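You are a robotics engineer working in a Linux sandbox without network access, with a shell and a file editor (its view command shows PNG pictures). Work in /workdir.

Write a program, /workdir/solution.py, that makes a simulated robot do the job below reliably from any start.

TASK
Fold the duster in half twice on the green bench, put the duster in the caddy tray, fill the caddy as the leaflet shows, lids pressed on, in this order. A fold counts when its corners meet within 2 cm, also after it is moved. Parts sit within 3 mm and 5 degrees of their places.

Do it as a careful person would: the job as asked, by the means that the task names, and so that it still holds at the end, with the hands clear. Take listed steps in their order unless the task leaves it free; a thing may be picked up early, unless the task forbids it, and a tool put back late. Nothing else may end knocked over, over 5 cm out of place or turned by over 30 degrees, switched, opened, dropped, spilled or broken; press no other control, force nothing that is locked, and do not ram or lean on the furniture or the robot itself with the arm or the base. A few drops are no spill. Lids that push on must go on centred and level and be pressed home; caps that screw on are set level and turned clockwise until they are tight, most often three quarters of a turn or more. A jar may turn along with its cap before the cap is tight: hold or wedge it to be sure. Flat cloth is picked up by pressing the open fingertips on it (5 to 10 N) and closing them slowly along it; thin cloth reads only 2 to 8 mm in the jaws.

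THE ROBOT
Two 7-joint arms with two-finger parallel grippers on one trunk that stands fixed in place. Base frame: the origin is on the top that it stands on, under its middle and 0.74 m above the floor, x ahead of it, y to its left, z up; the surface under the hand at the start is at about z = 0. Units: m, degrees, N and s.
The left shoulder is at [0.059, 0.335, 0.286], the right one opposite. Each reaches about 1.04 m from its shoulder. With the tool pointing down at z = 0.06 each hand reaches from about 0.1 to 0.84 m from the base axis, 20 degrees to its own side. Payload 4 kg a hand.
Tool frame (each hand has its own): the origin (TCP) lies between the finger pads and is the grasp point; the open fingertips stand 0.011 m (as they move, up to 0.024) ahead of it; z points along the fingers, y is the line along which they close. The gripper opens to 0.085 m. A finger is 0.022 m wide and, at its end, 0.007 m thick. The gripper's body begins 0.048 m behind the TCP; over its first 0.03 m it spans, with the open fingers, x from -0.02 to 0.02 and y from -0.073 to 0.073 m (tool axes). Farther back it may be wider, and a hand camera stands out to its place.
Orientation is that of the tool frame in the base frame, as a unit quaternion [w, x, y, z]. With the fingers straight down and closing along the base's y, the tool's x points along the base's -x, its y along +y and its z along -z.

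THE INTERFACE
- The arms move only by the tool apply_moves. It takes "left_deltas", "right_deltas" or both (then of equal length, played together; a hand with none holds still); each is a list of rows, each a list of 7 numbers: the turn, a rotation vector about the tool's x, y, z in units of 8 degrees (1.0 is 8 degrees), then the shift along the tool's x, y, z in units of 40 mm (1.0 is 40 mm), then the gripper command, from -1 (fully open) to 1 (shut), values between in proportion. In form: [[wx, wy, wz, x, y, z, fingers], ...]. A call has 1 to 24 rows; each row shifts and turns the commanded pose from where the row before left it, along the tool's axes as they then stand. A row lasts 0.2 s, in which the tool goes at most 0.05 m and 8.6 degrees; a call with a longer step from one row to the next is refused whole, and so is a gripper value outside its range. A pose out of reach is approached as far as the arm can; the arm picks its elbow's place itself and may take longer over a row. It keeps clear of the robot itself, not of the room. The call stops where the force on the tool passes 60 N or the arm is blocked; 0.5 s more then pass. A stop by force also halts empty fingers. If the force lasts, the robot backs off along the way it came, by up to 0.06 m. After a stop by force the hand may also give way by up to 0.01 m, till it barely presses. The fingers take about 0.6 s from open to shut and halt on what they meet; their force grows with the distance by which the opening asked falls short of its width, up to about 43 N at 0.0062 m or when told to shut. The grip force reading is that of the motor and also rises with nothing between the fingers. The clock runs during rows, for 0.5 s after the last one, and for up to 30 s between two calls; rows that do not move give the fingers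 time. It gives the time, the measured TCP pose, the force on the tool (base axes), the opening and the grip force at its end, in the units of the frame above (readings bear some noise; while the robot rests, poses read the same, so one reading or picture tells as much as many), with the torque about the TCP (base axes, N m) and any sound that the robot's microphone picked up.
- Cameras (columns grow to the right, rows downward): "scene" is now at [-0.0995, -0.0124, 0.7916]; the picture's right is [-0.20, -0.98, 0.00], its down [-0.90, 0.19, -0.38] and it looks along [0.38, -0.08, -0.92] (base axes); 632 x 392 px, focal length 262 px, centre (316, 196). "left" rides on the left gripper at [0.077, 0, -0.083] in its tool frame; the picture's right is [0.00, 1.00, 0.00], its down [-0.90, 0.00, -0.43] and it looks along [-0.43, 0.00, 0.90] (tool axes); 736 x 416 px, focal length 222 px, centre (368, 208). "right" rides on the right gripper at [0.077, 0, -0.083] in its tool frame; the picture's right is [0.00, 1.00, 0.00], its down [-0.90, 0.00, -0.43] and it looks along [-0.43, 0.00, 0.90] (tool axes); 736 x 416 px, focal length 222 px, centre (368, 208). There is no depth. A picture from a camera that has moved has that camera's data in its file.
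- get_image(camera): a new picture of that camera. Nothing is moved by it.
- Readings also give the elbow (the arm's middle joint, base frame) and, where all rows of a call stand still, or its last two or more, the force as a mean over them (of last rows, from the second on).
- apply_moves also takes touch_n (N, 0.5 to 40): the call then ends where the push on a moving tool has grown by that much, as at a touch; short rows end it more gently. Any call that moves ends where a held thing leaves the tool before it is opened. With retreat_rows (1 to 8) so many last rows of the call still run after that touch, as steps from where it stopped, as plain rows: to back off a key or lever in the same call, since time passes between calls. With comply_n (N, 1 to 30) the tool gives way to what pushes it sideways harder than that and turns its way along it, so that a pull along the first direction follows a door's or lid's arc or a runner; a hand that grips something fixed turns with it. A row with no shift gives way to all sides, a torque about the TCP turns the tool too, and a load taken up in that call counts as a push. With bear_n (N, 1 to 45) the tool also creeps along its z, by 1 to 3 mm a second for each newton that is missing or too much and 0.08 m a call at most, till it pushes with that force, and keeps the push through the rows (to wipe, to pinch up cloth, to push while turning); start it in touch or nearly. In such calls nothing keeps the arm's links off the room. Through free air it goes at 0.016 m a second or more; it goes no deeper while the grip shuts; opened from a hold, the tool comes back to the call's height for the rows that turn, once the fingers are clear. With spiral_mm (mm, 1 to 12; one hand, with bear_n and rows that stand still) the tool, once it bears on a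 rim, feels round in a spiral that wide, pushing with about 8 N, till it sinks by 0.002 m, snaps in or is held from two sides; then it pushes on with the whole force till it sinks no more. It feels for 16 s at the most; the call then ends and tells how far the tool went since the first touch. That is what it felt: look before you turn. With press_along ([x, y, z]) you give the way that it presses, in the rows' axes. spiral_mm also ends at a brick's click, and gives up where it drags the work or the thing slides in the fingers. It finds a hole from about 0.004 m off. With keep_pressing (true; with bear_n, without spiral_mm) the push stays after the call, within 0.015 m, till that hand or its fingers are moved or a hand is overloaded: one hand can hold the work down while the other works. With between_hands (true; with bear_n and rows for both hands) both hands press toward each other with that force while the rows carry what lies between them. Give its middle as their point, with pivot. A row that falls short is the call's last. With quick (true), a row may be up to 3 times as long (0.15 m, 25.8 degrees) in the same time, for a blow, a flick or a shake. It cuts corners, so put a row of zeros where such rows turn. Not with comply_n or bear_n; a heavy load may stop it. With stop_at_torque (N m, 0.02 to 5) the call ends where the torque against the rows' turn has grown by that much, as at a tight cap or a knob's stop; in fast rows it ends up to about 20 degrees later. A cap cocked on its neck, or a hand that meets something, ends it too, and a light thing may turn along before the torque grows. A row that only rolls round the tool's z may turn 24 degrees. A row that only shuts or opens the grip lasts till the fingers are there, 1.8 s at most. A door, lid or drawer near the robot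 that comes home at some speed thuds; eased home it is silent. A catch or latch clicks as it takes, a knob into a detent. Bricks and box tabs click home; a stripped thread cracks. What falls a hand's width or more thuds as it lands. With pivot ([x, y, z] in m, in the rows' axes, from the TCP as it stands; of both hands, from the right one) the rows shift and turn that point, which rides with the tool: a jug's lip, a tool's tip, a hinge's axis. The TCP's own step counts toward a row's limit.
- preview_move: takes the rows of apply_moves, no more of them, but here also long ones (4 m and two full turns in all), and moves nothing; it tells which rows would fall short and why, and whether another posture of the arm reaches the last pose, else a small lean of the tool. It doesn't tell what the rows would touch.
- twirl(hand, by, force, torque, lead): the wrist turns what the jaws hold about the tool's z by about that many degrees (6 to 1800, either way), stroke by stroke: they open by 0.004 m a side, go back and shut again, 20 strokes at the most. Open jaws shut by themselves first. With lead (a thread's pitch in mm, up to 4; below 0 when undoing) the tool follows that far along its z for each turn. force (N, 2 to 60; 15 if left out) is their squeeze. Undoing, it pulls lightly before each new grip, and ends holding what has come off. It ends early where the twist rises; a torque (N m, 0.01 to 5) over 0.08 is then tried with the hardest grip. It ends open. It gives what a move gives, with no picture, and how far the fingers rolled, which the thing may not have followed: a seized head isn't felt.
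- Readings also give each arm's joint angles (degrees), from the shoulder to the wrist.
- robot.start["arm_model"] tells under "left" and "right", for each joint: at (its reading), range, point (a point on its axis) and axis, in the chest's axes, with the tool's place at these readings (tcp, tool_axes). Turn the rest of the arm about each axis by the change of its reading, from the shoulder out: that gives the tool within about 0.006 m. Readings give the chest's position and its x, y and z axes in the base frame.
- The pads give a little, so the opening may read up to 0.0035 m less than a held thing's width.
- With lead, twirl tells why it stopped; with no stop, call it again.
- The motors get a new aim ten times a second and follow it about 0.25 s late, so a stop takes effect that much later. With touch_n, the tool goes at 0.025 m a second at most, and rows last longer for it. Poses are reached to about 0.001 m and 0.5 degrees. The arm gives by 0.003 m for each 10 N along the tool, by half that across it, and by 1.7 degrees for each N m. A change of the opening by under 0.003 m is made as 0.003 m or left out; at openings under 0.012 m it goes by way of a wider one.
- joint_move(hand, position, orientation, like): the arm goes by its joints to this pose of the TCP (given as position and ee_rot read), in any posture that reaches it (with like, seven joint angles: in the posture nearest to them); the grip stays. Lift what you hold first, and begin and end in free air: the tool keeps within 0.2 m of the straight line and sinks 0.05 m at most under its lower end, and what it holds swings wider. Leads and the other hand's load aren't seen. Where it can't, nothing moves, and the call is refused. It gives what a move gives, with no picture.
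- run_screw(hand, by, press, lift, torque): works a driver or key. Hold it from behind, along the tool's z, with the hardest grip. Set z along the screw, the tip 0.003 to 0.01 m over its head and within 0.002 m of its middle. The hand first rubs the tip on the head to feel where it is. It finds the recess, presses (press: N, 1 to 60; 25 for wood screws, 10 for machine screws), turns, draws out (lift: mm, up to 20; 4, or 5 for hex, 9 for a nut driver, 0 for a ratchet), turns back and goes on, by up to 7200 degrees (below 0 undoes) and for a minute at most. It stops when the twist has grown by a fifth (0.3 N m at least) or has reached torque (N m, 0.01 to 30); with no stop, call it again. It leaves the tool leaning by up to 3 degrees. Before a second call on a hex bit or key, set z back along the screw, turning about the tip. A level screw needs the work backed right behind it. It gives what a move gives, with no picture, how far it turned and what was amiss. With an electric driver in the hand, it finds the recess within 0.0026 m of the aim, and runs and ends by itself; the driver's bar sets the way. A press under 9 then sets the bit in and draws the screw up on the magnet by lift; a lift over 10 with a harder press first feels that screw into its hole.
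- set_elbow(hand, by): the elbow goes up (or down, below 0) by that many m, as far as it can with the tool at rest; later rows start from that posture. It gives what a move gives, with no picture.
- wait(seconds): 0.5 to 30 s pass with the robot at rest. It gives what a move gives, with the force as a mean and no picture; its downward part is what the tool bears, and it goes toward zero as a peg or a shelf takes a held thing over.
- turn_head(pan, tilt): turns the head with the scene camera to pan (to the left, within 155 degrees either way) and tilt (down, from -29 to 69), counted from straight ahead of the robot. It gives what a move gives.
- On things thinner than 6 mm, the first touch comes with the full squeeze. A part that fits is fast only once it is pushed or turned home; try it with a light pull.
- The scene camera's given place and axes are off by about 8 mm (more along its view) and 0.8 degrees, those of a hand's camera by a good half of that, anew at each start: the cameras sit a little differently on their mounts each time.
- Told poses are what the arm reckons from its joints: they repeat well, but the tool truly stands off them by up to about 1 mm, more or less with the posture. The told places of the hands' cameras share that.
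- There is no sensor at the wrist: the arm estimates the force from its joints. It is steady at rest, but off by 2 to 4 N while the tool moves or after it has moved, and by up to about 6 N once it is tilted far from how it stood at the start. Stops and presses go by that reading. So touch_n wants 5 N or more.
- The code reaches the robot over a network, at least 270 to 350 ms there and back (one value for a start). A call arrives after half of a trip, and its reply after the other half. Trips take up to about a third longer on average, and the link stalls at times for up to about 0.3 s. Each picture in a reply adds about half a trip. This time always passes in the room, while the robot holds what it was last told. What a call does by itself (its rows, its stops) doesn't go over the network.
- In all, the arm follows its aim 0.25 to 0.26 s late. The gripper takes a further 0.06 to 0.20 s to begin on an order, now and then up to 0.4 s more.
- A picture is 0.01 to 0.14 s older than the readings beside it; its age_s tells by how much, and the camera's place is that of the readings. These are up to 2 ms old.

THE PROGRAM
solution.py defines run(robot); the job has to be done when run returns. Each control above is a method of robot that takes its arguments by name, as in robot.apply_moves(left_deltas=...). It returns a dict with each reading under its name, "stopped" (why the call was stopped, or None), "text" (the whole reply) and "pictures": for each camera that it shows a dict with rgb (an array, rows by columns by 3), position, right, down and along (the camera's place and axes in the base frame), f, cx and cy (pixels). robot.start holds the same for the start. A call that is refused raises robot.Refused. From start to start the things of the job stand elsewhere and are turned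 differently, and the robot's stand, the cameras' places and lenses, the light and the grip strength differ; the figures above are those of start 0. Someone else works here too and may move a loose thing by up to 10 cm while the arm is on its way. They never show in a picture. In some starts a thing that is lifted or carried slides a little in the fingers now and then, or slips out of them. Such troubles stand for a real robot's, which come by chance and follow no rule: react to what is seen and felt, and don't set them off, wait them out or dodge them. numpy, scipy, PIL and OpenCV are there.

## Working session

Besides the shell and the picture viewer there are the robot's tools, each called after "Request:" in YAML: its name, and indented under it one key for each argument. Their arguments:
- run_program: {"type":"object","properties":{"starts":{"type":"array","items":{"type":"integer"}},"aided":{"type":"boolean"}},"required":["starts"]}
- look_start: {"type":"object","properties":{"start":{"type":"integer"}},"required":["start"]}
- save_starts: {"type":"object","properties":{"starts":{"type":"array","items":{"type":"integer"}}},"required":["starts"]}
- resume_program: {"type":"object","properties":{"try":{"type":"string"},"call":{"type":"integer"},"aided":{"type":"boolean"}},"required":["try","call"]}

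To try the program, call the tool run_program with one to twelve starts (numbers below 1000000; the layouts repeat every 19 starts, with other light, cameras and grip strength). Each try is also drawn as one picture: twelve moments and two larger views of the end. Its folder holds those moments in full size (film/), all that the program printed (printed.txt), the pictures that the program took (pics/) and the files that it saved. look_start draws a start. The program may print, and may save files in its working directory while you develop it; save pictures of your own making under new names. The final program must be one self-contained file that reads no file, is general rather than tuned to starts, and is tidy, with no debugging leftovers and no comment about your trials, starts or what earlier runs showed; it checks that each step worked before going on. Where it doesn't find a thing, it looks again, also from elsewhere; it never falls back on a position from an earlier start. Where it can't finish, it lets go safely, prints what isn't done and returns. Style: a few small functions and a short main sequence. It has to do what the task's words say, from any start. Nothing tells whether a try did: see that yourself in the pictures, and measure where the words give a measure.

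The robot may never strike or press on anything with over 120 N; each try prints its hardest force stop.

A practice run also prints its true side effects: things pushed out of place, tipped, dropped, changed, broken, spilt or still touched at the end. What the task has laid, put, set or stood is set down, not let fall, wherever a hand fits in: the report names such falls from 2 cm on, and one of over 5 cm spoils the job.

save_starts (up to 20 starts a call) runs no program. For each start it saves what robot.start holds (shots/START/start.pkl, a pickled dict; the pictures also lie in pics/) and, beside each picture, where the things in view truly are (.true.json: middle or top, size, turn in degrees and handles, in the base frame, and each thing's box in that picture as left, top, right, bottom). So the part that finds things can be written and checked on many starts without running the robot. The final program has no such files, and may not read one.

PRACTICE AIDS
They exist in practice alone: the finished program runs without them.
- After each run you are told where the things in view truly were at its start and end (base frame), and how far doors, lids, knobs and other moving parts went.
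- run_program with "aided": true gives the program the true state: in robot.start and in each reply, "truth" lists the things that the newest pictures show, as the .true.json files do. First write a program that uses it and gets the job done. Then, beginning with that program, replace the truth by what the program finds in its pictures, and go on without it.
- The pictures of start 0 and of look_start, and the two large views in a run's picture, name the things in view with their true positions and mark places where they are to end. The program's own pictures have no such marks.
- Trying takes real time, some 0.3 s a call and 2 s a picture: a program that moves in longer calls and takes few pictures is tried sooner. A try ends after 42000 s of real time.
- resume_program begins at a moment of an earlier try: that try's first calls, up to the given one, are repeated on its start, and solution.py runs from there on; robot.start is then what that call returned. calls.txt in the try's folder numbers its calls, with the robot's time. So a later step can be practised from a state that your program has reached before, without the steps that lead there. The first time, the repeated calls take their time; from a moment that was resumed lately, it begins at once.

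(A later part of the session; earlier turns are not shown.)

Request:
run_program:
  starts: [494,495,496,498,501,503,504,506,508,510,511,512]
  aided: true

```text
start 494: the program ran to its end; ended at 1146 s after 553 calls; force stops 0; side effects: none; picture: runs/106_start494/film.png
truly, at the start (base frame, m): duster middle [0.365, 0.42, 0.017], its own corners [[0.29, 0.347, 0.012], [0.268, 0.432, 0.014], [0.429, 0.43, 0.001], [0.409, 0.327, 0.001]], 25% lying open; green bench top [0.375, -0.085, 0.0], turned 90.0 degrees; caddy tray top [0.415, -0.028, 0.018], turned 90.0 degrees; small oil bottle middle [0.147, -0.386, 0.015], turned -90.0 degrees; small cleaner bottle middle [0.269, -0.431, 0.015], turned 180.0 degrees; small cream bottle middle [0.278, -0.203, 0.053], turned 119.0 degrees; polish tin middle [0.195, 0.052, 0.022], turned -177.0 degrees; polish tin middle [0.272, -0.048, 0.026], turned 83.0 degrees; shine brush middle [0.187, -0.301, 0.023], turned 127.0 degrees; polish knob middle [0.357, -0.447, 0.014], turned -37.0 degrees; polish lid middle [0.466, -0.357, 0.017], turned 21.0 degrees; polish lid middle [0.201, -0.122, 0.016], turned -10.0 degrees; care caddy middle [0.415, -0.107, 0.026], turned -90.0 degrees; caddy board middle [0.365, -0.155, 0.006], turned -90.0 degrees; caddy leaflet middle [0.664, -0.065, 0.133], turned -93.0 degrees
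truly, at the end (base frame, m): duster middle [0.45, 0.264, 0.003], its own corners [[0.658, 0.287, 0.001], [0.464, 0.153, 0.005], [0.245, 0.244, 0.001], [0.467, 0.36, 0.002]], 89% lying open; green bench top [0.375, -0.085, 0.0], turned 90.0 degrees; caddy tray top [0.415, -0.028, 0.018], turned 90.0 degrees; small oil bottle middle [0.147, -0.386, 0.015], turned -90.0 degrees; small cleaner bottle middle [0.269, -0.431, 0.015], turned 180.0 degrees; small cream bottle middle [0.278, -0.203, 0.053], turned 119.0 degrees; polish tin middle [0.195, 0.052, 0.022], turned -177.0 degrees; polish tin middle [0.272, -0.048, 0.026], turned 83.0 degrees; shine brush middle [0.187, -0.301, 0.023], turned 127.0 degrees; polish knob middle [0.357, -0.447, 0.014], turned -37.0 degrees; polish lid middle [0.466, -0.357, 0.017], turned 21.0 degrees; polish lid middle [0.201, -0.122, 0.016], turned -10.0 degrees; care caddy middle [0.415, -0.107, 0.026], turned -90.0 degrees; caddy board middle [0.365, -0.155, 0.006], turned -90.0 degrees; caddy leaflet middle [0.664, -0.065, 0.133], turned -93.0 degrees
truly, parts that move: brown mailer right inner wall turns from 90 (shut) to 0 (open) degrees: 0 at the start, 0 to 0 on the way, 0 at the end; brown mailer right outer wall turns from 90 (shut) to 0 (open) degrees: -0 at the start, -0 to -0 on the way, -0 at the end; brown mailer right wall top turns from 90 (shut) to 0 (open) degrees: 0 at the start, 0 to 0 on the way, 0 at the end; brown mailer right lid wing turns from 90 (shut) to 0 (open) degrees: 0 at the start, 0 to 0 on the way, 0 at the end

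start 495: the program ran to its end; ended at 1213 s after 551 calls; force stops 0; side effects: none; picture: runs/106_start495/film.png
truly, at the start (base frame, m): duster middle [0.391, 0.361, 0.022], its own corners [[0.322, 0.299, 0.005], [0.308, 0.387, 0.001], [0.439, 0.337, 0.025], [0.438, 0.268, 0.001]], 20% lying open; green bench top [0.325, -0.135, 0.0], turned 90.0 degrees; caddy tray top [0.365, -0.078, 0.018], turned 90.0 degrees; small oil bottle middle [0.414, -0.489, 0.015], turned 2.0 degrees; small cleaner bottle middle [0.264, -0.383, 0.053], turned -104.0 degrees; small cream bottle middle [0.31, -0.395, 0.053], turned -90.0 degrees; polish tin middle [0.184, 0.043, 0.021], turned -31.0 degrees; polish tin middle [0.175, -0.051, 0.026], turned -46.0 degrees; shine brush middle [0.185, -0.407, 0.028], turned -102.0 degrees; polish knob middle [0.26, -0.432, 0.035], turned 76.0 degrees; polish lid middle [0.192, -0.315, 0.017], turned -172.0 degrees; polish lid middle [0.178, -0.169, 0.017], turned -65.0 degrees; care caddy middle [0.365, -0.157, 0.026], turned -90.0 degrees; caddy board middle [0.315, -0.205, 0.006], turned -90.0 degrees; caddy leaflet middle [0.593, -0.259, 0.133], turned -90.0 degrees
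truly, at the end (base frame, m): duster middle [0.476, 0.304, 0.003], its own corners [[0.656, 0.408, 0.001], [0.545, 0.18, 0.001], [0.294, 0.2, 0.008], [0.411, 0.461, 0.001]], 95% lying open; green bench top [0.325, -0.135, 0.0], turned 90.0 degrees; caddy tray top [0.365, -0.078, 0.018], turned 90.0 degrees; small oil bottle middle [0.414, -0.489, 0.015], turned 2.0 degrees; small cleaner bottle middle [0.264, -0.383, 0.053], turned -104.0 degrees; small cream bottle middle [0.31, -0.395, 0.053], turned -90.0 degrees; polish tin middle [0.184, 0.043, 0.021], turned -31.0 degrees; polish tin middle [0.175, -0.051, 0.026], turned -46.0 degrees; shine brush middle [0.185, -0.407, 0.028], turned -102.0 degrees; polish knob middle [0.26, -0.432, 0.035], turned 76.0 degrees; polish lid middle [0.192, -0.315, 0.017], turned -172.0 degrees; polish lid middle [0.178, -0.169, 0.017], turned -65.0 degrees; care caddy middle [0.365, -0.157, 0.026], turned -90.0 degrees; caddy board middle [0.315, -0.205, 0.006], turned -90.0 degrees; caddy leaflet middle [0.593, -0.259, 0.133], turned -90.0 degrees; leather coin purse middle [0.355, 0.546, 0.008], turned -4.0 degrees
truly, parts that move: brown mailer right inner wall turns from 90 (shut) to 0 (open) degrees: 0 at the start, 0 to 0 on the way, 0 at the end; brown mailer right wall top turns from 90 (shut) to 0 (open) degrees: 0 at the start, 0 to 0 on the way, 0 at the end; brown mailer right outer wall turns from 90 (shut) to 0 (open) degrees: -0 at the start, -0 to -0 on the way, -0 at the end; brown mailer right front ear turns from 90 (shut) to 0 (open) degrees: -0 at the start, -0 to -0 on the way, -0 at the end

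start 496: the program ran to its end; ended at 925 s after 429 calls; force stops 0; side effects: none; picture: runs/106_start496/film.png
truly, at the start (base frame, m): duster middle [0.385, 0.302, 0.017], its own corners [[0.294, 0.245, 0.001], [0.292, 0.323, 0.018], [0.478, 0.327, 0.001], [0.451, 0.223, 0.001]], 25% lying open; green bench top [0.375, -0.185, 0.0], turned 90.0 degrees; caddy tray top [0.415, -0.128, 0.018], turned 90.0 degrees; small oil bottle middle [0.335, -0.545, 0.015], turned -1.0 degrees; small cleaner bottle middle [0.305, -0.423, 0.053], turned 77.0 degrees; small cream bottle middle [0.383, -0.432, 0.053], turned -52.0 degrees; polish tin middle [0.213, -0.021, 0.026], turned -176.0 degrees; polish tin middle [0.192, -0.11, 0.021], turned 115.0 degrees; shine brush middle [0.234, -0.507, 0.023], turned 149.0 degrees; polish knob middle [0.413, -0.547, 0.014], turned -157.0 degrees; polish lid middle [0.26, -0.311, 0.017], turned -22.0 degrees; polish lid middle [0.225, -0.192, 0.017], turned -94.0 degrees; care caddy middle [0.415, -0.207, 0.026], turned -90.0 degrees; caddy board middle [0.365, -0.255, 0.006], turned -90.0 degrees; caddy leaflet middle [0.648, -0.245, 0.133], turned -89.0 degrees
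truly, at the end (base frame, m): duster middle [0.412, -0.121, 0.021], its own corners [[0.342, -0.052, 0.024], [0.349, -0.047, 0.019], [0.341, -0.049, 0.02], [0.341, -0.053, 0.022]], 27% lying open; green bench top [0.375, -0.185, 0.0], turned 90.0 degrees; caddy tray top [0.415, -0.128, 0.018], turned 90.0 degrees; small oil bottle middle [0.485, -0.262, 0.059], turned -153.0 degrees; small cleaner bottle middle [0.485, -0.309, 0.059], turned 100.0 degrees; small cream bottle middle [0.486, -0.357, 0.059], turned -44.0 degrees; polish tin middle [0.418, -0.27, 0.032], turned -178.0 degrees; polish tin middle [0.418, -0.348, 0.032], turned 119.0 degrees; shine brush middle [0.349, -0.285, 0.034], turned 90.0 degrees; polish knob middle [0.349, -0.359, 0.041], turned 122.0 degrees; polish lid middle [0.418, -0.27, 0.042], turned -22.0 degrees; polish lid middle [0.418, -0.348, 0.042], turned -102.0 degrees; caddy board middle [0.365, -0.255, 0.006], turned -90.0 degrees; care caddy middle [0.415, -0.207, 0.026], turned -90.0 degrees; leather coin purse middle [0.405, 0.496, 0.008], turned -4.0 degrees; caddy leaflet middle [0.648, -0.245, 0.133], turned -89.0 degrees
truly, parts that move: brown mailer right inner wall turns from 90 (shut) to 0 (open) degrees: 0 at the start, 0 to 0 on the way, 0 at the end; brown mailer right wall top turns from 90 (shut) to 0 (open) degrees: 0 at the start, 0 to 0 on the way, 0 at the end; brown mailer right lid wing turns from 90 (shut) to 0 (open) degrees: 0 at the start, 0 to 0 on the way, 0 at the end
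The duster lies folded in the tray and the caddy is filled.

start 498: the program ran to its end; ended at 1082 s after 462 calls; force stops 0; side effects: none; picture: runs/106_start498/film.png
truly, at the start (base frame, m): duster middle [0.388, 0.344, 0.018], its own corners [[0.303, 0.277, 0.014], [0.295, 0.354, 0.008], [0.446, 0.356, 0.001], [0.433, 0.251, 0.001]], 21% lying open; green bench top [0.375, -0.135, 0.0], turned 90.0 degrees; caddy tray top [0.415, -0.078, 0.018], turned 90.0 degrees; small oil bottle middle [0.364, -0.49, 0.015], turned 2.0 degrees; small cleaner bottle middle [0.482, -0.374, 0.053], turned 83.0 degrees; small cream bottle middle [0.434, -0.481, 0.015], turned -1.0 degrees; polish tin middle [0.222, 0.009, 0.026], turned -70.0 degrees; polish tin middle [0.329, -0.39, 0.026], turned -174.0 degrees; shine brush middle [0.206, -0.412, 0.028], turned 162.0 degrees; polish knob middle [0.495, -0.502, 0.014], turned 0.0 degrees; polish lid middle [0.21, -0.311, 0.017], turned 163.0 degrees; polish lid middle [0.25, -0.181, 0.017], turned 90.0 degrees; care caddy middle [0.415, -0.157, 0.026], turned -90.0 degrees; caddy board middle [0.365, -0.205, 0.006], turned -90.0 degrees; caddy leaflet middle [0.661, -0.147, 0.133], turned -88.0 degrees
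truly, at the end (base frame, m): duster middle [0.408, -0.072, 0.021], its own corners [[0.339, -0.002, 0.024], [0.343, 0.0, 0.019], [0.337, -0.005, 0.021], [0.337, -0.003, 0.022]], 27% lying open; green bench top [0.375, -0.135, 0.0], turned 90.0 degrees; caddy tray top [0.414, -0.078, 0.018], turned 89.0 degrees; small oil bottle middle [0.483, -0.213, 0.059], turned -45.0 degrees; small cleaner bottle middle [0.482, -0.261, 0.059], turned 86.0 degrees; small cream bottle middle [0.482, -0.308, 0.059], turned 81.0 degrees; polish tin middle [0.416, -0.221, 0.032], turned -53.0 degrees; polish tin middle [0.415, -0.299, 0.032], turned -177.0 degrees; shine brush middle [0.347, -0.235, 0.034], turned 90.0 degrees; polish knob middle [0.346, -0.308, 0.041], turned 46.0 degrees; polish lid middle [0.416, -0.221, 0.042], turned 167.0 degrees; polish lid middle [0.415, -0.299, 0.042], turned 80.0 degrees; caddy board middle [0.365, -0.205, 0.006], turned -90.0 degrees; care caddy middle [0.413, -0.157, 0.026], turned -91.0 degrees; leather coin purse middle [0.405, 0.546, 0.008], turned -4.0 degrees; balm tin middle [0.275, 0.546, 0.008], turned -85.0 degrees
truly, parts that move: brown mailer right inner wall turns from 90 (shut) to 0 (open) degrees: 0 at the start, 0 to 0 on the way, 0 at the end; brown mailer right outer wall turns from 90 (shut) to 0 (open) degrees: -0 at the start, -0 to -0 on the way, -0 at the end; brown mailer right front ear turns from 90 (shut) to 0 (open) degrees: -0 at the start, -0 to -0 on the way, -0 at the end; brown mailer right wall top turns from 90 (shut) to 0 (open) degrees: 0 at the start, 0 to 0 on the way, 0 at the end
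knob: stopped in row 24 (right hand): the held thing left the tool; the commanded pose is now the measured one; trying again
The duster lies folded in the tray and the caddy is filled.

start 501: the program ran to its end; ended at 1257 s after 576 calls; force stops 0; side effects: none; picture: runs/106_start501/film.png
truly, at the start (base frame, m): duster middle [0.412, 0.358, 0.016], its own corners [[0.336, 0.304, 0.001], [0.322, 0.392, 0.011], [0.485, 0.348, 0.001], [0.445, 0.264, 0.001]], 25% lying open; green bench top [0.375, -0.085, 0.0], turned 90.0 degrees; caddy tray top [0.415, -0.028, 0.018], turned 90.0 degrees; small oil bottle middle [0.386, -0.407, 0.041], turned -50.0 degrees; small cleaner bottle middle [0.522, -0.345, 0.053], turned -94.0 degrees; small cream bottle middle [0.328, -0.431, 0.015], turned 0.0 degrees; polish tin middle [0.231, 0.093, 0.021], turned -31.0 degrees; polish tin middle [0.213, -0.015, 0.026], turned -40.0 degrees; shine brush middle [0.209, -0.311, 0.028], turned 47.0 degrees; polish knob middle [0.218, -0.386, 0.035], turned -31.0 degrees; polish lid middle [0.25, -0.217, 0.017], turned 90.0 degrees; polish lid middle [0.25, -0.131, 0.017], turned 90.0 degrees; care caddy middle [0.415, -0.107, 0.026], turned -90.0 degrees; caddy board middle [0.365, -0.155, 0.006], turned -90.0 degrees; caddy leaflet middle [0.648, -0.082, 0.133], turned -92.0 degrees
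truly, at the end (base frame, m): duster middle [0.441, 0.309, 0.003], its own corners [[0.543, 0.459, 0.002], [0.576, 0.182, 0.002], [0.306, 0.156, 0.001], [0.319, 0.436, 0.021]], 83% lying open; green bench top [0.375, -0.085, 0.0], turned 90.0 degrees; caddy tray top [0.415, -0.028, 0.018], turned 90.0 degrees; small cleaner bottle middle [0.522, -0.345, 0.053], turned -94.0 degrees; polish tin middle [0.231, 0.093, 0.021], turned -31.0 degrees; polish tin middle [0.213, -0.015, 0.026], turned -40.0 degrees; shine brush middle [0.209, -0.311, 0.028], turned 47.0 degrees; polish knob middle [0.218, -0.386, 0.035], turned -31.0 degrees; polish lid middle [0.25, -0.217, 0.017], turned 90.0 degrees; polish lid middle [0.25, -0.131, 0.017], turned 90.0 degrees; leather coin purse middle [0.405, 0.596, 0.008], turned -4.0 degrees; balm tin middle [0.275, 0.596, 0.008], turned -85.0 degrees; caddy leaflet middle [0.648, -0.082, 0.133], turned -92.0 degrees; care caddy middle [0.415, -0.107, 0.026], turned -90.0 degrees; brown mailer right inner wall middle [0.277, 0.692, 0.002], turned to 0.0 degrees (shut 90.0, open 0.0); caddy board middle [0.365, -0.155, 0.006], turned -90.0 degrees
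truly, parts that move: brown mailer right inner wall turns from 90 (shut) to 0 (open) degrees: 0 at the start, 0 to 0 on the way, 0 at the end; brown mailer right wall top turns from 90 (shut) to 0 (open) degrees: 0 at the start, 0 to 0 on the way, 0 at the end; brown mailer right lid wing turns from 90 (shut) to 0 (open) degrees: 0 at the start, 0 to 0 on the way, 0 at the end

start 503: the program ran to its end; ended at 905 s after 411 calls; force stops 0; side effects: none; picture: runs/106_start503/film.png
truly, at the start (base frame, m): duster middle [0.386, 0.369, 0.02], its own corners [[0.314, 0.285, 0.023], [0.292, 0.362, 0.003], [0.452, 0.376, 0.001], [0.446, 0.29, 0.001]], 22% lying open; green bench top [0.325, -0.135, 0.0], turned 90.0 degrees; caddy tray top [0.365, -0.078, 0.018], turned 90.0 degrees; small oil bottle middle [0.375, -0.395, 0.053], turned -90.0 degrees; small cleaner bottle middle [0.304, -0.398, 0.053], turned 67.0 degrees; small cream bottle middle [0.253, -0.502, 0.015], turned 0.0 degrees; polish tin middle [0.163, 0.011, 0.026], turned -155.0 degrees; polish tin middle [0.192, -0.105, 0.026], turned 150.0 degrees; polish knob middle [0.451, -0.387, 0.035], turned 124.0 degrees; polish lid middle [0.2, -0.267, 0.017], turned 90.0 degrees; polish lid middle [0.2, -0.181, 0.017], turned 90.0 degrees; caddy leaflet middle [0.613, -0.191, 0.133], turned -88.0 degrees; care caddy middle [0.365, -0.157, 0.026], turned -90.0 degrees; caddy board middle [0.315, -0.205, 0.006], turned -90.0 degrees
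truly, at the end (base frame, m): duster middle [0.362, -0.07, 0.021], its own corners [[0.296, 0.003, 0.024], [0.3, 0.007, 0.019], [0.293, 0.002, 0.021], [0.292, 0.003, 0.023]], 26% lying open; green bench top [0.325, -0.135, 0.0], turned 90.0 degrees; caddy tray top [0.365, -0.078, 0.018], turned 90.0 degrees; small oil bottle middle [0.435, -0.212, 0.059], turned -79.0 degrees; small cleaner bottle middle [0.435, -0.259, 0.059], turned 75.0 degrees; small cream bottle middle [0.435, -0.307, 0.059], turned -22.0 degrees; polish tin middle [0.368, -0.222, 0.032], turned -172.0 degrees; polish tin middle [0.368, -0.299, 0.032], turned 153.0 degrees; shine brush middle [0.298, -0.235, 0.034], turned -90.0 degrees; polish knob middle [0.299, -0.308, 0.041], turned 112.0 degrees; polish lid middle [0.368, -0.222, 0.042], turned 102.0 degrees; polish lid middle [0.368, -0.299, 0.042], turned 85.0 degrees; caddy board middle [0.315, -0.205, 0.006], turned -90.0 degrees; care caddy middle [0.365, -0.157, 0.026], turned -90.0 degrees; leather coin purse middle [0.355, 0.546, 0.008], turned -4.0 degrees; caddy leaflet middle [0.613, -0.191, 0.133], turned -88.0 degrees
truly, parts that move: brown mailer right inner wall turns from 90 (shut) to 0 (open) degrees: 0 at the start, 0 to 0 on the way, 0 at the end; brown mailer right lid wing turns from 90 (shut) to 0 (open) degrees: 0 at the start, 0 to 0 on the way, 0 at the end; brown mailer right outer wall turns from 90 (shut) to 0 (open) degrees: -0 at the start, -0 to -0 on the way, -0 at the end; brown mailer right wall top turns from 90 (shut) to 0 (open) degrees: 0 at the start, 0 to 0 on the way, 0 at the end
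The duster lies folded in the tray and the caddy is filled.

start 504: the program ran to its end; ended at 861 s after 377 calls; force stops 0; side effects: none; picture: runs/106_start504/film.png
truly, at the start (base frame, m): duster middle [0.441, 0.405, 0.019], its own corners [[0.345, 0.358, 0.005], [0.352, 0.431, 0.021], [0.513, 0.407, 0.001], [0.47, 0.313, 0.001]], 22% lying open; green bench top [0.375, -0.085, 0.0], turned 90.0 degrees; caddy tray top [0.415, -0.028, 0.018], turned 90.0 degrees; small oil bottle middle [0.475, -0.448, 0.015], turned -1.0 degrees; small cleaner bottle middle [0.471, -0.32, 0.053], turned -169.0 degrees; small cream bottle middle [0.401, -0.351, 0.053], turned 106.0 degrees; polish tin middle [0.228, 0.046, 0.026], turned 33.0 degrees; polish tin middle [0.195, -0.053, 0.022], turned -79.0 degrees; shine brush middle [0.222, -0.296, 0.028], turned 14.0 degrees; polish knob middle [0.265, -0.365, 0.035], turned 45.0 degrees; polish lid middle [0.199, -0.215, 0.015], turned -52.0 degrees; polish lid middle [0.208, -0.129, 0.017], turned -83.0 degrees; care caddy middle [0.415, -0.107, 0.026], turned -90.0 degrees; caddy board middle [0.365, -0.155, 0.006], turned -90.0 degrees; caddy leaflet middle [0.66, -0.137, 0.133], turned -85.0 degrees
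truly, at the end (base frame, m): duster middle [0.408, -0.023, 0.021], its own corners [[0.339, 0.048, 0.024], [0.344, 0.051, 0.019], [0.334, 0.048, 0.022], [0.336, 0.046, 0.024]], 27% lying open; green bench top [0.375, -0.085, 0.0], turned 90.0 degrees; caddy tray top [0.416, -0.028, 0.018], turned 90.0 degrees; small oil bottle middle [0.486, -0.162, 0.059], turned 165.0 degrees; small cleaner bottle middle [0.486, -0.21, 0.059], turned -165.0 degrees; small cream bottle middle [0.486, -0.257, 0.059], turned 123.0 degrees; polish tin middle [0.419, -0.17, 0.032], turned 25.0 degrees; polish tin middle [0.42, -0.248, 0.032], turned 113.0 degrees; shine brush middle [0.349, -0.184, 0.034], turned 90.0 degrees; polish knob middle [0.351, -0.258, 0.041], turned 51.0 degrees; polish lid middle [0.419, -0.17, 0.042], turned -50.0 degrees; polish lid middle [0.42, -0.248, 0.042], turned -81.0 degrees; caddy board middle [0.365, -0.155, 0.006], turned -90.0 degrees; care caddy middle [0.416, -0.107, 0.026], turned -90.0 degrees; leather coin purse middle [0.405, 0.596, 0.008], turned -4.0 degrees; caddy leaflet middle [0.66, -0.137, 0.133], turned -85.0 degrees
truly, parts that move: brown mailer right outer wall turns from 90 (shut) to 0 (open) degrees: -0 at the start, -0 to -0 on the way, -0 at the end; brown mailer right front ear turns from 90 (shut) to 0 (open) degrees: -0 at the start, -0 to -0 on the way, -0 at the end; brown mailer right inner wall turns from 90 (shut) to 0 (open) degrees: 0 at the start, 0 to 0 on the way, 0 at the end; brown mailer right wall top turns from 90 (shut) to 0 (open) degrees: 0 at the start, 0 to 0 on the way, 0 at the end
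black tin: the black tin is not where it should be; trying again
The duster lies folded in the tray and the caddy is filled.

start 506: the program ran to its end; ended at 1282 s after 531 calls; force stops 0; side effects: none; picture: runs/106_start506/film.png
truly, at the start (base frame, m): duster middle [0.398, 0.289, 0.018], its own corners [[0.33, 0.22, 0.01], [0.308, 0.315, 0.005], [0.453, 0.268, 0.025], [0.455, 0.212, 0.001]], 21% lying open; green bench top [0.375, -0.185, 0.0], turned 90.0 degrees; caddy tray top [0.415, -0.128, 0.018], turned 90.0 degrees; small oil bottle middle [0.221, -0.546, 0.015], turned 180.0 degrees; small cleaner bottle middle [0.499, -0.549, 0.015], turned -180.0 degrees; small cream bottle middle [0.346, -0.538, 0.015], turned 178.0 degrees; polish tin middle [0.25, -0.06, 0.026], turned -90.0 degrees; polish tin middle [0.25, -0.145, 0.026], turned -90.0 degrees; shine brush middle [0.237, -0.427, 0.028], turned -90.0 degrees; polish knob middle [0.409, -0.53, 0.014], turned 6.0 degrees; polish lid middle [0.218, -0.314, 0.017], turned 170.0 degrees; polish lid middle [0.219, -0.219, 0.017], turned 100.0 degrees; care caddy middle [0.415, -0.207, 0.026], turned -90.0 degrees; caddy leaflet middle [0.649, -0.196, 0.133], turned -88.0 degrees; caddy board middle [0.365, -0.255, 0.006], turned -90.0 degrees
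truly, at the end (base frame, m): duster middle [0.416, -0.123, 0.022], its own corners [[0.349, -0.054, 0.024], [0.357, -0.043, 0.019], [0.345, -0.051, 0.02], [0.345, -0.053, 0.022]], 27% lying open; green bench top [0.375, -0.185, 0.0], turned 90.0 degrees; caddy tray top [0.415, -0.128, 0.018], turned 90.0 degrees; small oil bottle middle [0.486, -0.261, 0.059], turned 108.0 degrees; small cleaner bottle middle [0.486, -0.31, 0.059], turned 117.0 degrees; small cream bottle middle [0.485, -0.359, 0.059], turned 69.0 degrees; polish tin middle [0.418, -0.271, 0.032], turned -55.0 degrees; polish tin middle [0.419, -0.349, 0.032], turned -76.0 degrees; shine brush middle [0.349, -0.285, 0.034], turned -90.0 degrees; polish knob middle [0.35, -0.36, 0.041], turned -27.0 degrees; polish lid middle [0.418, -0.271, 0.042], turned 171.0 degrees; polish lid middle [0.419, -0.349, 0.042], turned 91.0 degrees; caddy board middle [0.365, -0.255, 0.006], turned -90.0 degrees; care caddy middle [0.415, -0.207, 0.026], turned -90.0 degrees; leather coin purse middle [0.405, 0.496, 0.008], turned -4.0 degrees; caddy leaflet middle [0.649, -0.196, 0.133], turned -88.0 degrees
truly, parts that move: brown mailer right inner wall turns from 90 (shut) to 0 (open) degrees: 0 at the start, 0 to 0 on the way, 0 at the end; brown mailer right back ear turns from 90 (shut) to 0 (open) degrees: 0 at the start, 0 to 0 on the way, 0 at the end; brown mailer right wall top turns from 90 (shut) to 0 (open) degrees: 0 at the start, 0 to 0 on the way, 0 at the end; brown mailer right lid wing turns from 90 (shut) to 0 (open) degrees: 0 at the start, 0 to 0 on the way, 0 at the end; brown mailer right front ear turns from 90 (shut) to 0 (open) degrees: -0 at the start, -0 to -0 on the way, -0 at the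 end
brown tin: the brown tin is not where it should be; trying again
oil bottle: the oil bottle is not where it should be; trying again
The duster lies folded in the tray and the caddy is filled.

start 508: the program ran to its end; ended at 1046 s after 427 calls; force stops 0; side effects: none; picture: runs/106_start508/film.png
truly, at the start (base frame, m): duster middle [0.422, 0.319, 0.019], its own corners [[0.34, 0.262, 0.001], [0.331, 0.354, 0.009], [0.495, 0.312, 0.001], [0.468, 0.227, 0.001]], 25% lying open; green bench top [0.375, -0.185, 0.0], turned 90.0 degrees; caddy tray top [0.415, -0.128, 0.018], turned 90.0 degrees; small oil bottle middle [0.413, -0.546, 0.015], turned 0.0 degrees; small cleaner bottle middle [0.236, -0.42, 0.053], turned -17.0 degrees; small cream bottle middle [0.351, -0.425, 0.053], turned -45.0 degrees; polish tin middle [0.24, -0.041, 0.026], turned 76.0 degrees; polish tin middle [0.248, -0.127, 0.026], turned 31.0 degrees; shine brush middle [0.191, -0.473, 0.024], turned -3.0 degrees; polish knob middle [0.283, -0.546, 0.014], turned 8.0 degrees; polish lid middle [0.217, -0.323, 0.017], turned 165.0 degrees; polish lid middle [0.261, -0.221, 0.017], turned 140.0 degrees; care caddy middle [0.415, -0.207, 0.026], turned -90.0 degrees; caddy board middle [0.365, -0.255, 0.006], turned -90.0 degrees; caddy leaflet middle [0.671, -0.16, 0.133], turned -92.0 degrees
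truly, at the end (base frame, m): duster middle [0.407, -0.121, 0.021], its own corners [[0.34, -0.05, 0.024], [0.343, -0.048, 0.019], [0.334, -0.049, 0.02], [0.334, -0.053, 0.022]], 26% lying open; green bench top [0.375, -0.185, 0.0], turned 90.0 degrees; caddy tray top [0.415, -0.128, 0.018], turned 90.0 degrees; small oil bottle middle [0.486, -0.262, 0.059], turned 50.0 degrees; small cleaner bottle middle [0.486, -0.31, 0.059], turned -48.0 degrees; small cream bottle middle [0.486, -0.358, 0.059], turned -31.0 degrees; polish tin middle [0.418, -0.27, 0.032], turned 110.0 degrees; polish tin middle [0.418, -0.349, 0.032], turned 33.0 degrees; shine brush middle [0.35, -0.285, 0.034], turned -90.0 degrees; polish knob middle [0.35, -0.36, 0.041], turned -21.0 degrees; polish lid middle [0.418, -0.27, 0.042], turned 156.0 degrees; polish lid middle [0.418, -0.349, 0.042], turned 145.0 degrees; caddy board middle [0.365, -0.255, 0.006], turned -90.0 degrees; care caddy middle [0.415, -0.207, 0.026], turned -90.0 degrees; leather coin purse middle [0.405, 0.496, 0.008], turned -4.0 degrees; balm tin middle [0.275, 0.496, 0.008], turned -85.0 degrees
truly, parts that move: brown mailer right inner wall turns from 90 (shut) to 0 (open) degrees: 0 at the start, 0 to 0 on the way, 0 at the end; brown mailer right wall top turns from 90 (shut) to 0 (open) degrees: 0 at the start, 0 to 0 on the way, 0 at the end; brown mailer right front ear turns from 90 (shut) to 0 (open) degrees: -0 at the start, -0 to -0 on the way, -0 at the end
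black tin: the black tin is not where it should be; trying again
The duster lies folded in the tray and the caddy is filled.

start 510: the program ran to its end; ended at 1141 s after 545 calls; force stops 0; side effects: none; picture: runs/106_start510/film.png
truly, at the start (base frame, m): duster middle [0.372, 0.397, 0.021], its own corners [[0.32, 0.367, 0.001], [0.292, 0.436, 0.003], [0.402, 0.368, 0.029], [0.413, 0.305, 0.001]], 20% lying open; green bench top [0.375, -0.085, 0.0], turned 90.0 degrees; caddy tray top [0.415, -0.028, 0.018], turned 90.0 degrees; small oil bottle middle [0.309, -0.325, 0.053], turned 101.0 degrees; small cleaner bottle middle [0.486, -0.442, 0.015], turned -179.0 degrees; small cream bottle middle [0.36, -0.345, 0.053], turned -90.0 degrees; polish tin middle [0.196, 0.053, 0.023], turned 125.0 degrees; polish tin middle [0.25, -0.045, 0.026], turned -90.0 degrees; shine brush middle [0.206, -0.399, 0.025], turned 26.0 degrees; polish knob middle [0.363, -0.438, 0.014], turned -10.0 degrees; polish lid middle [0.25, -0.217, 0.017], turned 90.0 degrees; polish lid middle [0.226, -0.139, 0.017], turned -116.0 degrees; care caddy middle [0.415, -0.107, 0.026], turned -90.0 degrees; caddy leaflet middle [0.663, -0.095, 0.133], turned -87.0 degrees; caddy board middle [0.365, -0.155, 0.006], turned -90.0 degrees
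truly, at the end (base frame, m): duster middle [0.469, 0.252, 0.002], its own corners [[0.644, 0.138, 0.004], [0.353, 0.081, 0.002], [0.299, 0.367, 0.001], [0.581, 0.427, 0.002]], 100% lying open; green bench top [0.375, -0.085, 0.0], turned 90.0 degrees; caddy tray top [0.415, -0.029, 0.018], turned 90.0 degrees; small oil bottle middle [0.309, -0.325, 0.053], turned 101.0 degrees; small cream bottle middle [0.36, -0.345, 0.053], turned -90.0 degrees; polish tin middle [0.196, 0.053, 0.023], turned 125.0 degrees; polish tin middle [0.25, -0.045, 0.026], turned -90.0 degrees; shine brush middle [0.206, -0.399, 0.025], turned 26.0 degrees; polish lid middle [0.25, -0.217, 0.017], turned 90.0 degrees; polish lid middle [0.226, -0.139, 0.017], turned -116.0 degrees; leather coin purse middle [0.405, 0.596, 0.008], turned -4.0 degrees; care caddy middle [0.415, -0.108, 0.026], turned -90.0 degrees; caddy board middle [0.365, -0.155, 0.006], turned -90.0 degrees; caddy leaflet middle [0.663, -0.095, 0.133], turned -87.0 degrees; balm tin middle [0.275, 0.596, 0.008], turned -85.0 degrees; brown mailer right inner wall middle [0.277, 0.692, 0.002], turned to 0.0 degrees (shut 90.0, open 0.0)
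truly, parts that move: brown mailer right lid wing turns from 90 (shut) to 0 (open) degrees: 0 at the start, 0 to 0 on the way, 0 at the end; brown mailer right back ear turns from 90 (shut) to 0 (open) degrees: 0 at the start, 0 to 0 on the way, 0 at the end; brown mailer right inner wall turns from 90 (shut) to 0 (open) degrees: 0 at the start, 0 to 0 on the way, 0 at the end; brown mailer right wall top turns from 90 (shut) to 0 (open) degrees: 0 at the start, 0 to 0 on the way, 0 at the end
duster: the fingers closed on nothing; trying again

start 511: the program ran to its end; ended at 981 s after 424 calls; force stops 0; side effects: none; picture: runs/106_start511/film.png
truly, at the start (base frame, m): duster middle [0.287, 0.331, 0.019], its own corners [[0.209, 0.269, 0.007], [0.201, 0.356, 0.014], [0.368, 0.34, 0.001], [0.315, 0.235, 0.001]], 22% lying open; green bench top [0.325, -0.135, 0.0], turned 90.0 degrees; caddy tray top [0.365, -0.078, 0.018], turned 90.0 degrees; small oil bottle middle [0.415, -0.406, 0.053], turned -74.0 degrees; small cleaner bottle middle [0.536, -0.395, 0.015], turned -93.0 degrees; small cream bottle middle [0.281, -0.487, 0.015], turned -6.0 degrees; polish tin middle [0.149, 0.041, 0.022], turned -87.0 degrees; polish tin middle [0.157, -0.11, 0.026], turned 176.0 degrees; shine brush middle [0.206, -0.333, 0.028], turned 171.0 degrees; polish knob middle [0.235, -0.421, 0.035], turned -57.0 degrees; polish lid middle [0.2, -0.267, 0.017], turned 90.0 degrees; polish lid middle [0.2, -0.181, 0.017], turned 90.0 degrees; caddy leaflet middle [0.612, -0.114, 0.133], turned -85.0 degrees; care caddy middle [0.365, -0.157, 0.026], turned -90.0 degrees; caddy board middle [0.315, -0.205, 0.006], turned -90.0 degrees
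truly, at the end (base frame, m): duster middle [0.357, -0.074, 0.021], its own corners [[0.288, -0.004, 0.024], [0.291, -0.003, 0.019], [0.281, -0.006, 0.02], [0.281, -0.007, 0.022]], 27% lying open; green bench top [0.325, -0.135, 0.0], turned 90.0 degrees; caddy tray top [0.365, -0.078, 0.018], turned 90.0 degrees; small oil bottle middle [0.436, -0.212, 0.059], turned -85.0 degrees; small cleaner bottle middle [0.436, -0.259, 0.059], turned -39.0 degrees; small cream bottle middle [0.436, -0.308, 0.059], turned -75.0 degrees; polish tin middle [0.369, -0.221, 0.032], turned -86.0 degrees; polish tin middle [0.368, -0.299, 0.032], turned -177.0 degrees; shine brush middle [0.3, -0.235, 0.034], turned -90.0 degrees; polish knob middle [0.3, -0.308, 0.041], turned -56.0 degrees; polish lid middle [0.369, -0.221, 0.042], turned 90.0 degrees; polish lid middle [0.368, -0.299, 0.042], turned 96.0 degrees; caddy board middle [0.315, -0.205, 0.006], turned -90.0 degrees; care caddy middle [0.366, -0.157, 0.026], turned -90.0 degrees; leather coin purse middle [0.355, 0.546, 0.008], turned -4.0 degrees; caddy leaflet middle [0.612, -0.114, 0.133], turned -85.0 degrees
truly, parts that move: brown mailer right inner wall turns from 90 (shut) to 0 (open) degrees: 0 at the start, 0 to 0 on the way, 0 at the end; brown mailer right wall top turns from 90 (shut) to 0 (open) degrees: 0 at the start, 0 to 0 on the way, 0 at the end; brown mailer right outer wall turns from 90 (shut) to 0 (open) degrees: -0 at the start, -0 to -0 on the way, -0 at the end; brown mailer right front ear turns from 90 (shut) to 0 (open) degrees: -0 at the start, -0 to -0 on the way, -0 at the end
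The duster lies folded in the tray and the caddy is filled.

start 512: the program ran to its end; ended at 1171 s after 563 calls; force stops 0; side effects: none; picture: runs/106_start512/film.png
truly, at the start (base frame, m): duster middle [0.341, 0.354, 0.02], its own corners [[0.29, 0.325, 0.001], [0.259, 0.388, 0.008], [0.353, 0.327, 0.05], [0.395, 0.26, 0.001]], 20% lying open; green bench top [0.375, -0.135, 0.0], turned 90.0 degrees; caddy tray top [0.415, -0.078, 0.018], turned 90.0 degrees; small oil bottle middle [0.391, -0.481, 0.015], turned 0.0 degrees; small cleaner bottle middle [0.509, -0.429, 0.053], turned -2.0 degrees; small cream bottle middle [0.413, -0.37, 0.053], turned 23.0 degrees; polish tin middle [0.219, -0.016, 0.026], turned 172.0 degrees; polish tin middle [0.211, -0.095, 0.026], turned 57.0 degrees; shine brush middle [0.2, -0.347, 0.027], turned -177.0 degrees; polish knob middle [0.297, -0.395, 0.035], turned -90.0 degrees; polish lid middle [0.25, -0.267, 0.017], turned 90.0 degrees; polish lid middle [0.207, -0.188, 0.017], turned 166.0 degrees; care caddy middle [0.415, -0.157, 0.026], turned -90.0 degrees; caddy leaflet middle [0.671, -0.203, 0.133], turned -87.0 degrees; caddy board middle [0.365, -0.205, 0.006], turned -90.0 degrees
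truly, at the end (base frame, m): duster middle [0.498, 0.284, 0.002], its own corners [[0.324, 0.167, 0.001], [0.386, 0.438, 0.001], [0.671, 0.403, 0.005], [0.612, 0.112, 0.001]], 98% lying open; green bench top [0.375, -0.135, 0.0], turned 90.0 degrees; caddy tray top [0.415, -0.078, 0.018], turned 90.0 degrees; small oil bottle middle [0.391, -0.481, 0.015], turned 0.0 degrees; small cleaner bottle middle [0.509, -0.429, 0.053], turned -2.0 degrees; small cream bottle middle [0.413, -0.37, 0.053], turned 23.0 degrees; polish tin middle [0.219, -0.016, 0.026], turned 172.0 degrees; polish tin middle [0.211, -0.095, 0.026], turned 57.0 degrees; shine brush middle [0.2, -0.347, 0.027], turned -177.0 degrees; polish knob middle [0.297, -0.395, 0.035], turned -90.0 degrees; polish lid middle [0.25, -0.267, 0.017], turned 90.0 degrees; polish lid middle [0.207, -0.188, 0.017], turned 166.0 degrees; care caddy middle [0.415, -0.157, 0.026], turned -90.0 degrees; caddy board middle [0.365, -0.205, 0.006], turned -90.0 degrees; leather coin purse middle [0.405, 0.546, 0.008], turned -4.0 degrees; caddy leaflet middle [0.671, -0.203, 0.133], turned -87.0 degrees
truly, parts that move: brown mailer right inner wall turns from 90 (shut) to 0 (open) degrees: 0 at the start, 0 to 0 on the way, 0 at the end; brown mailer right wall top turns from 90 (shut) to 0 (open) degrees: 0 at the start, 0 to 0 on the way, 0 at the end; brown mailer right outer wall turns from 90 (shut) to 0 (open) degrees: -0 at the start, -0 to -0 on the way, -0 at the end; brown mailer right front ear turns from 90 (shut) to 0 (open) degrees: -0 at the start, -0 to -0 on the way, -0 at the end; brown mailer right lid wing turns from 90 (shut) to 0 (open) degrees: 0 at the start, 0 to 0 on the way, 0 at the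 end
```

```bash
cd /workdir; python3 dev/seq.py 106
```

```text
494 31:.25 d 51:.59 d 65:.98hhhh Q12 82:.99hhhh 106:L2g[2,3] sk-0.0 G[45,44,31] 137:g29 d 158:g26 s7-[65,68] 186:.31 d 206:.34 d 221:.34 d 235:.42 d 249:.42 d 264:.43 d 279:.44 s20-[36,44] 306:.4 d 320:.42 S-[23,47] 345:.4 d 359:.45 d 373:.47 H[21] 389:.34 d 409:.56 d 423:.75 d 437:.79 d 451:.83-h d 467:.83-h d 480:.82-h d 495:.88h-h d 510:.9hh- noT d 525:.9h-h T42/34[36] 545:.88hh d
495 31:.2 P[24] 52:.33 d 66:.37 d 80:.57 d 94:.76 d 108:.86hhh- d 122:.87hhh- d 140:.92hhh- d 154:.9hhh- d 168:.95hhh- d 182:.94hhh- d 196:.99hhhh Q10 214:1.0hhhh 241:L2g[4,3] sk-0.2 G[45,36,29] 273:g33 d 293:g31 s9-[19,53] 322:.45 d 336:.46 H[19] 352:.4 d 366:.54 d 384:.58 d 398:.58 s14+[48,19] 427:.72 d 441:.93h-hh d 455:.92h-hh T56/55[19] 475:.49 d 489:.54 d 504:.56 S-[19,29] 529:.72 d 543:.85hh- d
496 29:.25 d 48:.58 d 62:.94hhhh d 76:.98hhhh Q18 96:1.0hhhh Q7 113:1.0hhhh 137:L2g[4,5] sk1.4 G[45,48,36] 168:L4g12 187:L4g10 DONE 925 1/0 1/0 1/0 1/0 0/0 1/0 1/0 1/0 0/0 gap 10 [-3,86,-5]
498 29:.21 d 49:.54 d 63:.94hhh d 77:.96hh-h T36/33[27] 97:.85hh-h d 114:.97hhh d 128:.98hhhh Q10 145:1.0hhhh 169:L2g[6,4] sk0.2 G[45,43,43] 200:L4g12 219:L4g7 !slip DONE 1081 1/0 1/0 1/0 0/0 1/0 1/0 1/0 1/0 1/0 gap 8 [-5,85,-5]
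501 32:.25 d 52:.53 d 66:.83hh-hh d 81:.98hhhh Q20 99:1.0hhhh Q6 116:1.0hhhh 140:L2g[3,5] sk0.2 G[45,36,33] 171:g27 d 191:g25 s9-[20,59] 221:.44 d 235:.45 d 251:.47 d 265:.47 s6+[56,63] 296:.41 d 310:.47 d 324:.49 S+[59,23] 351:.85hhh d 366:.97hhh d 380:.98hhh T10/26x[20] 401:.94hhh d 415:.98hhh d 431:.99hhh T13/23x[20] 451:.94hhh d 465:.98hhh d 480:.99hhh T20/21x[23] 500:.94hhh d 514:.98hhh d 529:.99hhh d 543:.99hhh d 558:.99hhh S+[20,23]
503 30:.22 d 49:.49 d 63:.74 d 77:.94hhh d 94:.96hhh T39/36[32] 114:.88hhh d 127:1.0hhhh 158:L2g[8,3] sk0.0 G[45,43,52] 190:L4g12 211:L4g10 DONE 904 1/0 1/0 0/0 1/0 0/0 1/0 1/0 1/0 1/0 gap 10 [-3,87,-5]
504 29:.22 d 48:.54 d 62:.98hhhh Q10 79:.99hhhh 103:L2g[4,8] sk0.2 G[45,43,32] 134:L4g17 153:L4g11 !black tin is not DONE 860 2/0 1/0 1/0 1/0 0/0 0/0 1/0 2/0 1/0 gap 11 [-8,84,-5]
506 31:.21 P[16] 52:.36 d 66:.51 d 80:.53 s21-[65,68] 106:.78 d 121:.97-hhh d 135:.98hhhh Q5 153:.98hhhh 177:L2g[4,1] sk0.2 G[45,39,60] 208:L4g17 227:L4g16 !brown tin is not !oil bottle is not DONE 1281 1/0 1/0 1/0 0/0 1/0 1/0 1/0 1/0 1/0 gap 16 [1,84,-4]
508 31:.25 d 50:.54 d 65:.98hhhh Q18 83:1.0hhhh 108:L2g[2,4] sk1.0 G[45,40,56] 139:L4g14 158:L4g11 !black tin is not DONE 1046 1/0 1/0 0/0 1/0 1/0 1/0 1/0 1/0 1/0 gap 11 [-8,86,-5]
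510 28:.2 P[15] 49:.53 d 63:.71 d 78:.83hhh- d 93:.82hhh- d 108:.89hhh- d 122:.87hhh- d 136:.89hhh- d 151:.88hhh- SF-[24,24] 176:.8 d 190:.82-hh- S+[24,36] 216:.82hhhh d 232:.97hhhh Q18 249:1.0hhhh 273:L2g[6,6] sk-1.7 G[45,36,41] 304:g26 d 324:L4g25 329:L4g25 349:g30 H[27] 365:.43 d 379:.43 !empty 395:.42 d 409:.44 s19+[41,20] 435:.68 d 449:.88hhh d 464:.95hhh d 479:.94hhh S-[32,24] 504:.89hhh d 518:.97hhh d 534:.98hhhh Q8
511 33:.22 d 54:.53 d 68:.78 d 86:.76 d 100:.94hhh d 114:.98hhhh 146:L2g[2,4] sk0.4 G[45,56,44] 178:L4g14 199:L4g11 DONE 980 1/0 1/0 1/0 0/0 0/0 1/0 0/0 1/0 1/0 gap 11 [-9,83,-5]
512 28:.2 P[19] 51:.51 d 65:.73 d 80:.82hh- d 98:.92hhh- d 112:.92hhh- d 126:.99hhhh Q18 144:1.0hhhh 168:L2g[6,6] sk2.4 G[45,35,32] 199:g34 d 219:g33 s9-[19,19] 248:.58 d 262:.73 d 276:.96hhh d 294:.98hhh T40/29[32] 314:.96hhh d 328:.98hhh d 346:.96hhh T40/37[32] 366:.89hhh d 380:.96hhh d 394:.99hhh T32/21[27] 414:.96hhh d 428:.98hhh d 446:.97hhh d 460:.97hhh d 478:.98hhh S+[41,27] 503:.79 d 517:.96hhh d 535:.96hhh T0/33x[19] 555:.95hhh d
```

```bash
cd /workdir; for s in 494 495 501 510 512 496 498 504 506 508; do echo "== $s"; sed -n '/ACT sk/,$p' runs/106_start$s/log.txt | awk '{print} /VIEW/{exit}' | grep -E "ACT G|hung|laid|VIEW|leans" | cut -c9-200; done
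```

```text
== 494
  leans [3, 11]
ACT G[45,44,31]
    hung 126 [0.0044, 0.0031] [[-13,33,51],[13,23,50],[15,14,32],[-1,17,31]]
    laid 128 [0.0036, 0.0031] [[-115,35,2],[-105,29,1],[-129,21,1],[-133,22,7]]
VIEW 137 t 346 L None [348,318] [150,167,147,150] w 1 hem 16 open 0.27 GAP 29 [[14,15,2],[25,9,1],[0,0,1],[-3,2,7]]
== 495
  leans [4, 7]
ACT G[45,36,29]
    hung 261 [0.0036, 0.0029] [[-27,35,54],[-3,28,52],[-15,20,34],[-26,17,34]]
    laid 263 [0.0036, 0.0029] [[-114,36,3],[-102,31,1],[-130,20,4],[-133,22,6]]
VIEW 273 t 644 L None [324,319] [150,167,145,150] w 2 hem 18 open 0.27 GAP 33 [[15,16,3],[27,11,1],[0,0,4],[-4,2,7]]
== 501
  leans [4, 9]
ACT G[45,36,33]
    hung 160 [0.0036, 0.0033] [[-16,34,53],[7,29,51],[9,22,33],[-4,16,33]]
    laid 162 [0.0036, 0.0033] [[-115,38,3],[-104,32,1],[-128,26,1],[-130,26,3]]
VIEW 171 t 414 L None [347,318] [149,164,147,150] w 1 hem 15 open 0.27 GAP 27 [[12,11,3],[23,6,1],[0,0,1],[-3,0,3]]
== 510
  leans [4, 10]
ACT G[45,36,41]
    hung 293 [0.0036, 0.0041] [[-22,22,34],[-9,22,41],[26,24,50],[-30,28,57]]
    laid 295 [0.0036, 0.0036] [[-130,33,2],[-122,28,1],[-105,38,1],[-112,35,7]]
VIEW 304 t 665 L None [346,319] [149,164,146,151] w 2 hem 16 open 0.27 GAP 26 [[-25,-5,2],[-17,-10,1],[0,0,1],[-6,-3,7]]
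== 512
  leans [4, 10]
ACT G[45,35,32]
    hung 188 [0.0035, 0.0032] [[-24,28,52],[-7,26,52],[-17,19,32],[-19,16,34]]
    laid 190 [0.0035, 0.0032] [[-114,33,5],[-100,32,1],[-132,22,4],[-132,21,5]]
VIEW 199 t 485 L None [349,317] [146,167,149,151] w 2 hem 16 open 0.27 GAP 34 [[18,11,6],[31,10,1],[0,0,5],[0,-2,6]]
== 496
  leans [3, 6]
ACT G[45,48,36]
    hung 157 [0.0043, 0.0036] [[-22,33,51],[6,27,49],[5,28,46],[-10,27,47]]
    laid 159 [0.0043, 0.0036] [[-115,37,5],[-104,33,1],[-116,34,1],[-114,34,3]]
VIEW 168 t 368 L 4 [350,318] [149,152,146,150] w 1 hem 4 open 0.26 GAP 12 [[1,3,5],[12,-1,1],[0,0,1],[2,0,3]]
== 498
  leans [4, 8]
ACT G[45,43,43]
    hung 189 [0.0041, 0.0041] [[-25,36,53],[10,26,49],[7,24,50],[-13,33,50]]
    laid 191 [0.0041, 0.0041] [[-114,41,5],[-104,36,1],[-112,32,2],[-112,39,4]]
VIEW 200 t 438 L 4 [350,321] [150,150,144,151] w 1 hem 5 open 0.26 GAP 12 [[-2,9,5],[8,4,1],[0,0,2],[0,7,3]]
== 504
  leans [4, 11]
ACT G[45,43,32]
    hung 123 [0.0041, 0.0032] [[-7,37,53],[11,28,51],[3,32,48],[0,29,47]]
    laid 125 [0.0041, 0.0032] [[-113,40,5],[-98,35,1],[-114,36,2],[-113,36,4]]
VIEW 134 t 318 L 4 [353,321] [149,153,146,150] w 1 hem 6 open 0.26 GAP 17 [[1,5,5],[16,-1,1],[0,0,2],[1,1,4]]
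== 506
  leans [3, 6]
ACT G[45,39,60]
    hung 197 [0.0039, 0.006] [[-3,18,36],[10,19,34],[9,20,29],[-2,18,30]]
    laid 199 [0.0039, 0.0036] [[-132,21,6],[-119,23,1],[-134,19,1],[-135,20,4]]
VIEW 208 t 506 L 4 [345,314] [148,155,147,151] w 1 hem 7 open 0.26 GAP 17 [[2,3,6],[14,4,1],[0,0,1],[-2,1,4]]
== 508
  leans [3, 6]
ACT G[45,40,56]
    hung 128 [0.0036, 0.0056] [[-10,26,36],[6,16,33],[6,18,28],[-8,18,29]]
    laid 130 [0.0036, 0.0052] [[-131,31,5],[-121,23,1],[-133,24,1],[-134,24,3]]
VIEW 139 t 341 L 4 [344,315] [150,155,147,150] w 1 hem 6 open 0.26 GAP 14 [[3,7,5],[13,-1,1],[0,0,1],[-1,0,3]]
```

```bash
cd /workdir; python3 dev/views.py 106 4 0.7 494:137 495:273 501:171 510:304 512:199 496:168 504:134 506:208; cat dev/shots.py
```

```text
# shots.py cols scale RUN_S:calls ... raw pictures at those calls
import sys; sys.path.insert(0,'/workdir/dev')
from t_top import *
out=[]
for arg in sys.argv[3:]:
    s,cs=arg.split(':'); a,b=s.split('_'); r=Rec(ns,f'runs/{a}_start{b}')
    for n in map(int,cs.split(',')):
        i=[i for i,x in enumerate(r.shots) if x['call']<=n][-1]; p=r.pic(i); im=np.ascontiguousarray(bgr(p)).astype(np.uint8)
        for t in r.shots[i]['truth'] or []:
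            if t['name']=='duster':
                for k,q in enumerate(p.project(np.array(t['own_corners']))): cv2.putText(im,str(k),tuple(q.astype(int)),0,.35,(255,0,255),1)
        im=cv2.resize(im,(736,416)); cv2.putText(im,f'{s}/{n}',(3,14),0,.5,(255,255,255),1); out.append(im)
k=float(sys.argv[2]); cv2.imwrite('v/a.png',cv2.resize(grid(out,int(sys.argv[1])),None,fx=k,fy=k,interpolation=cv2.INTER_AREA))
```

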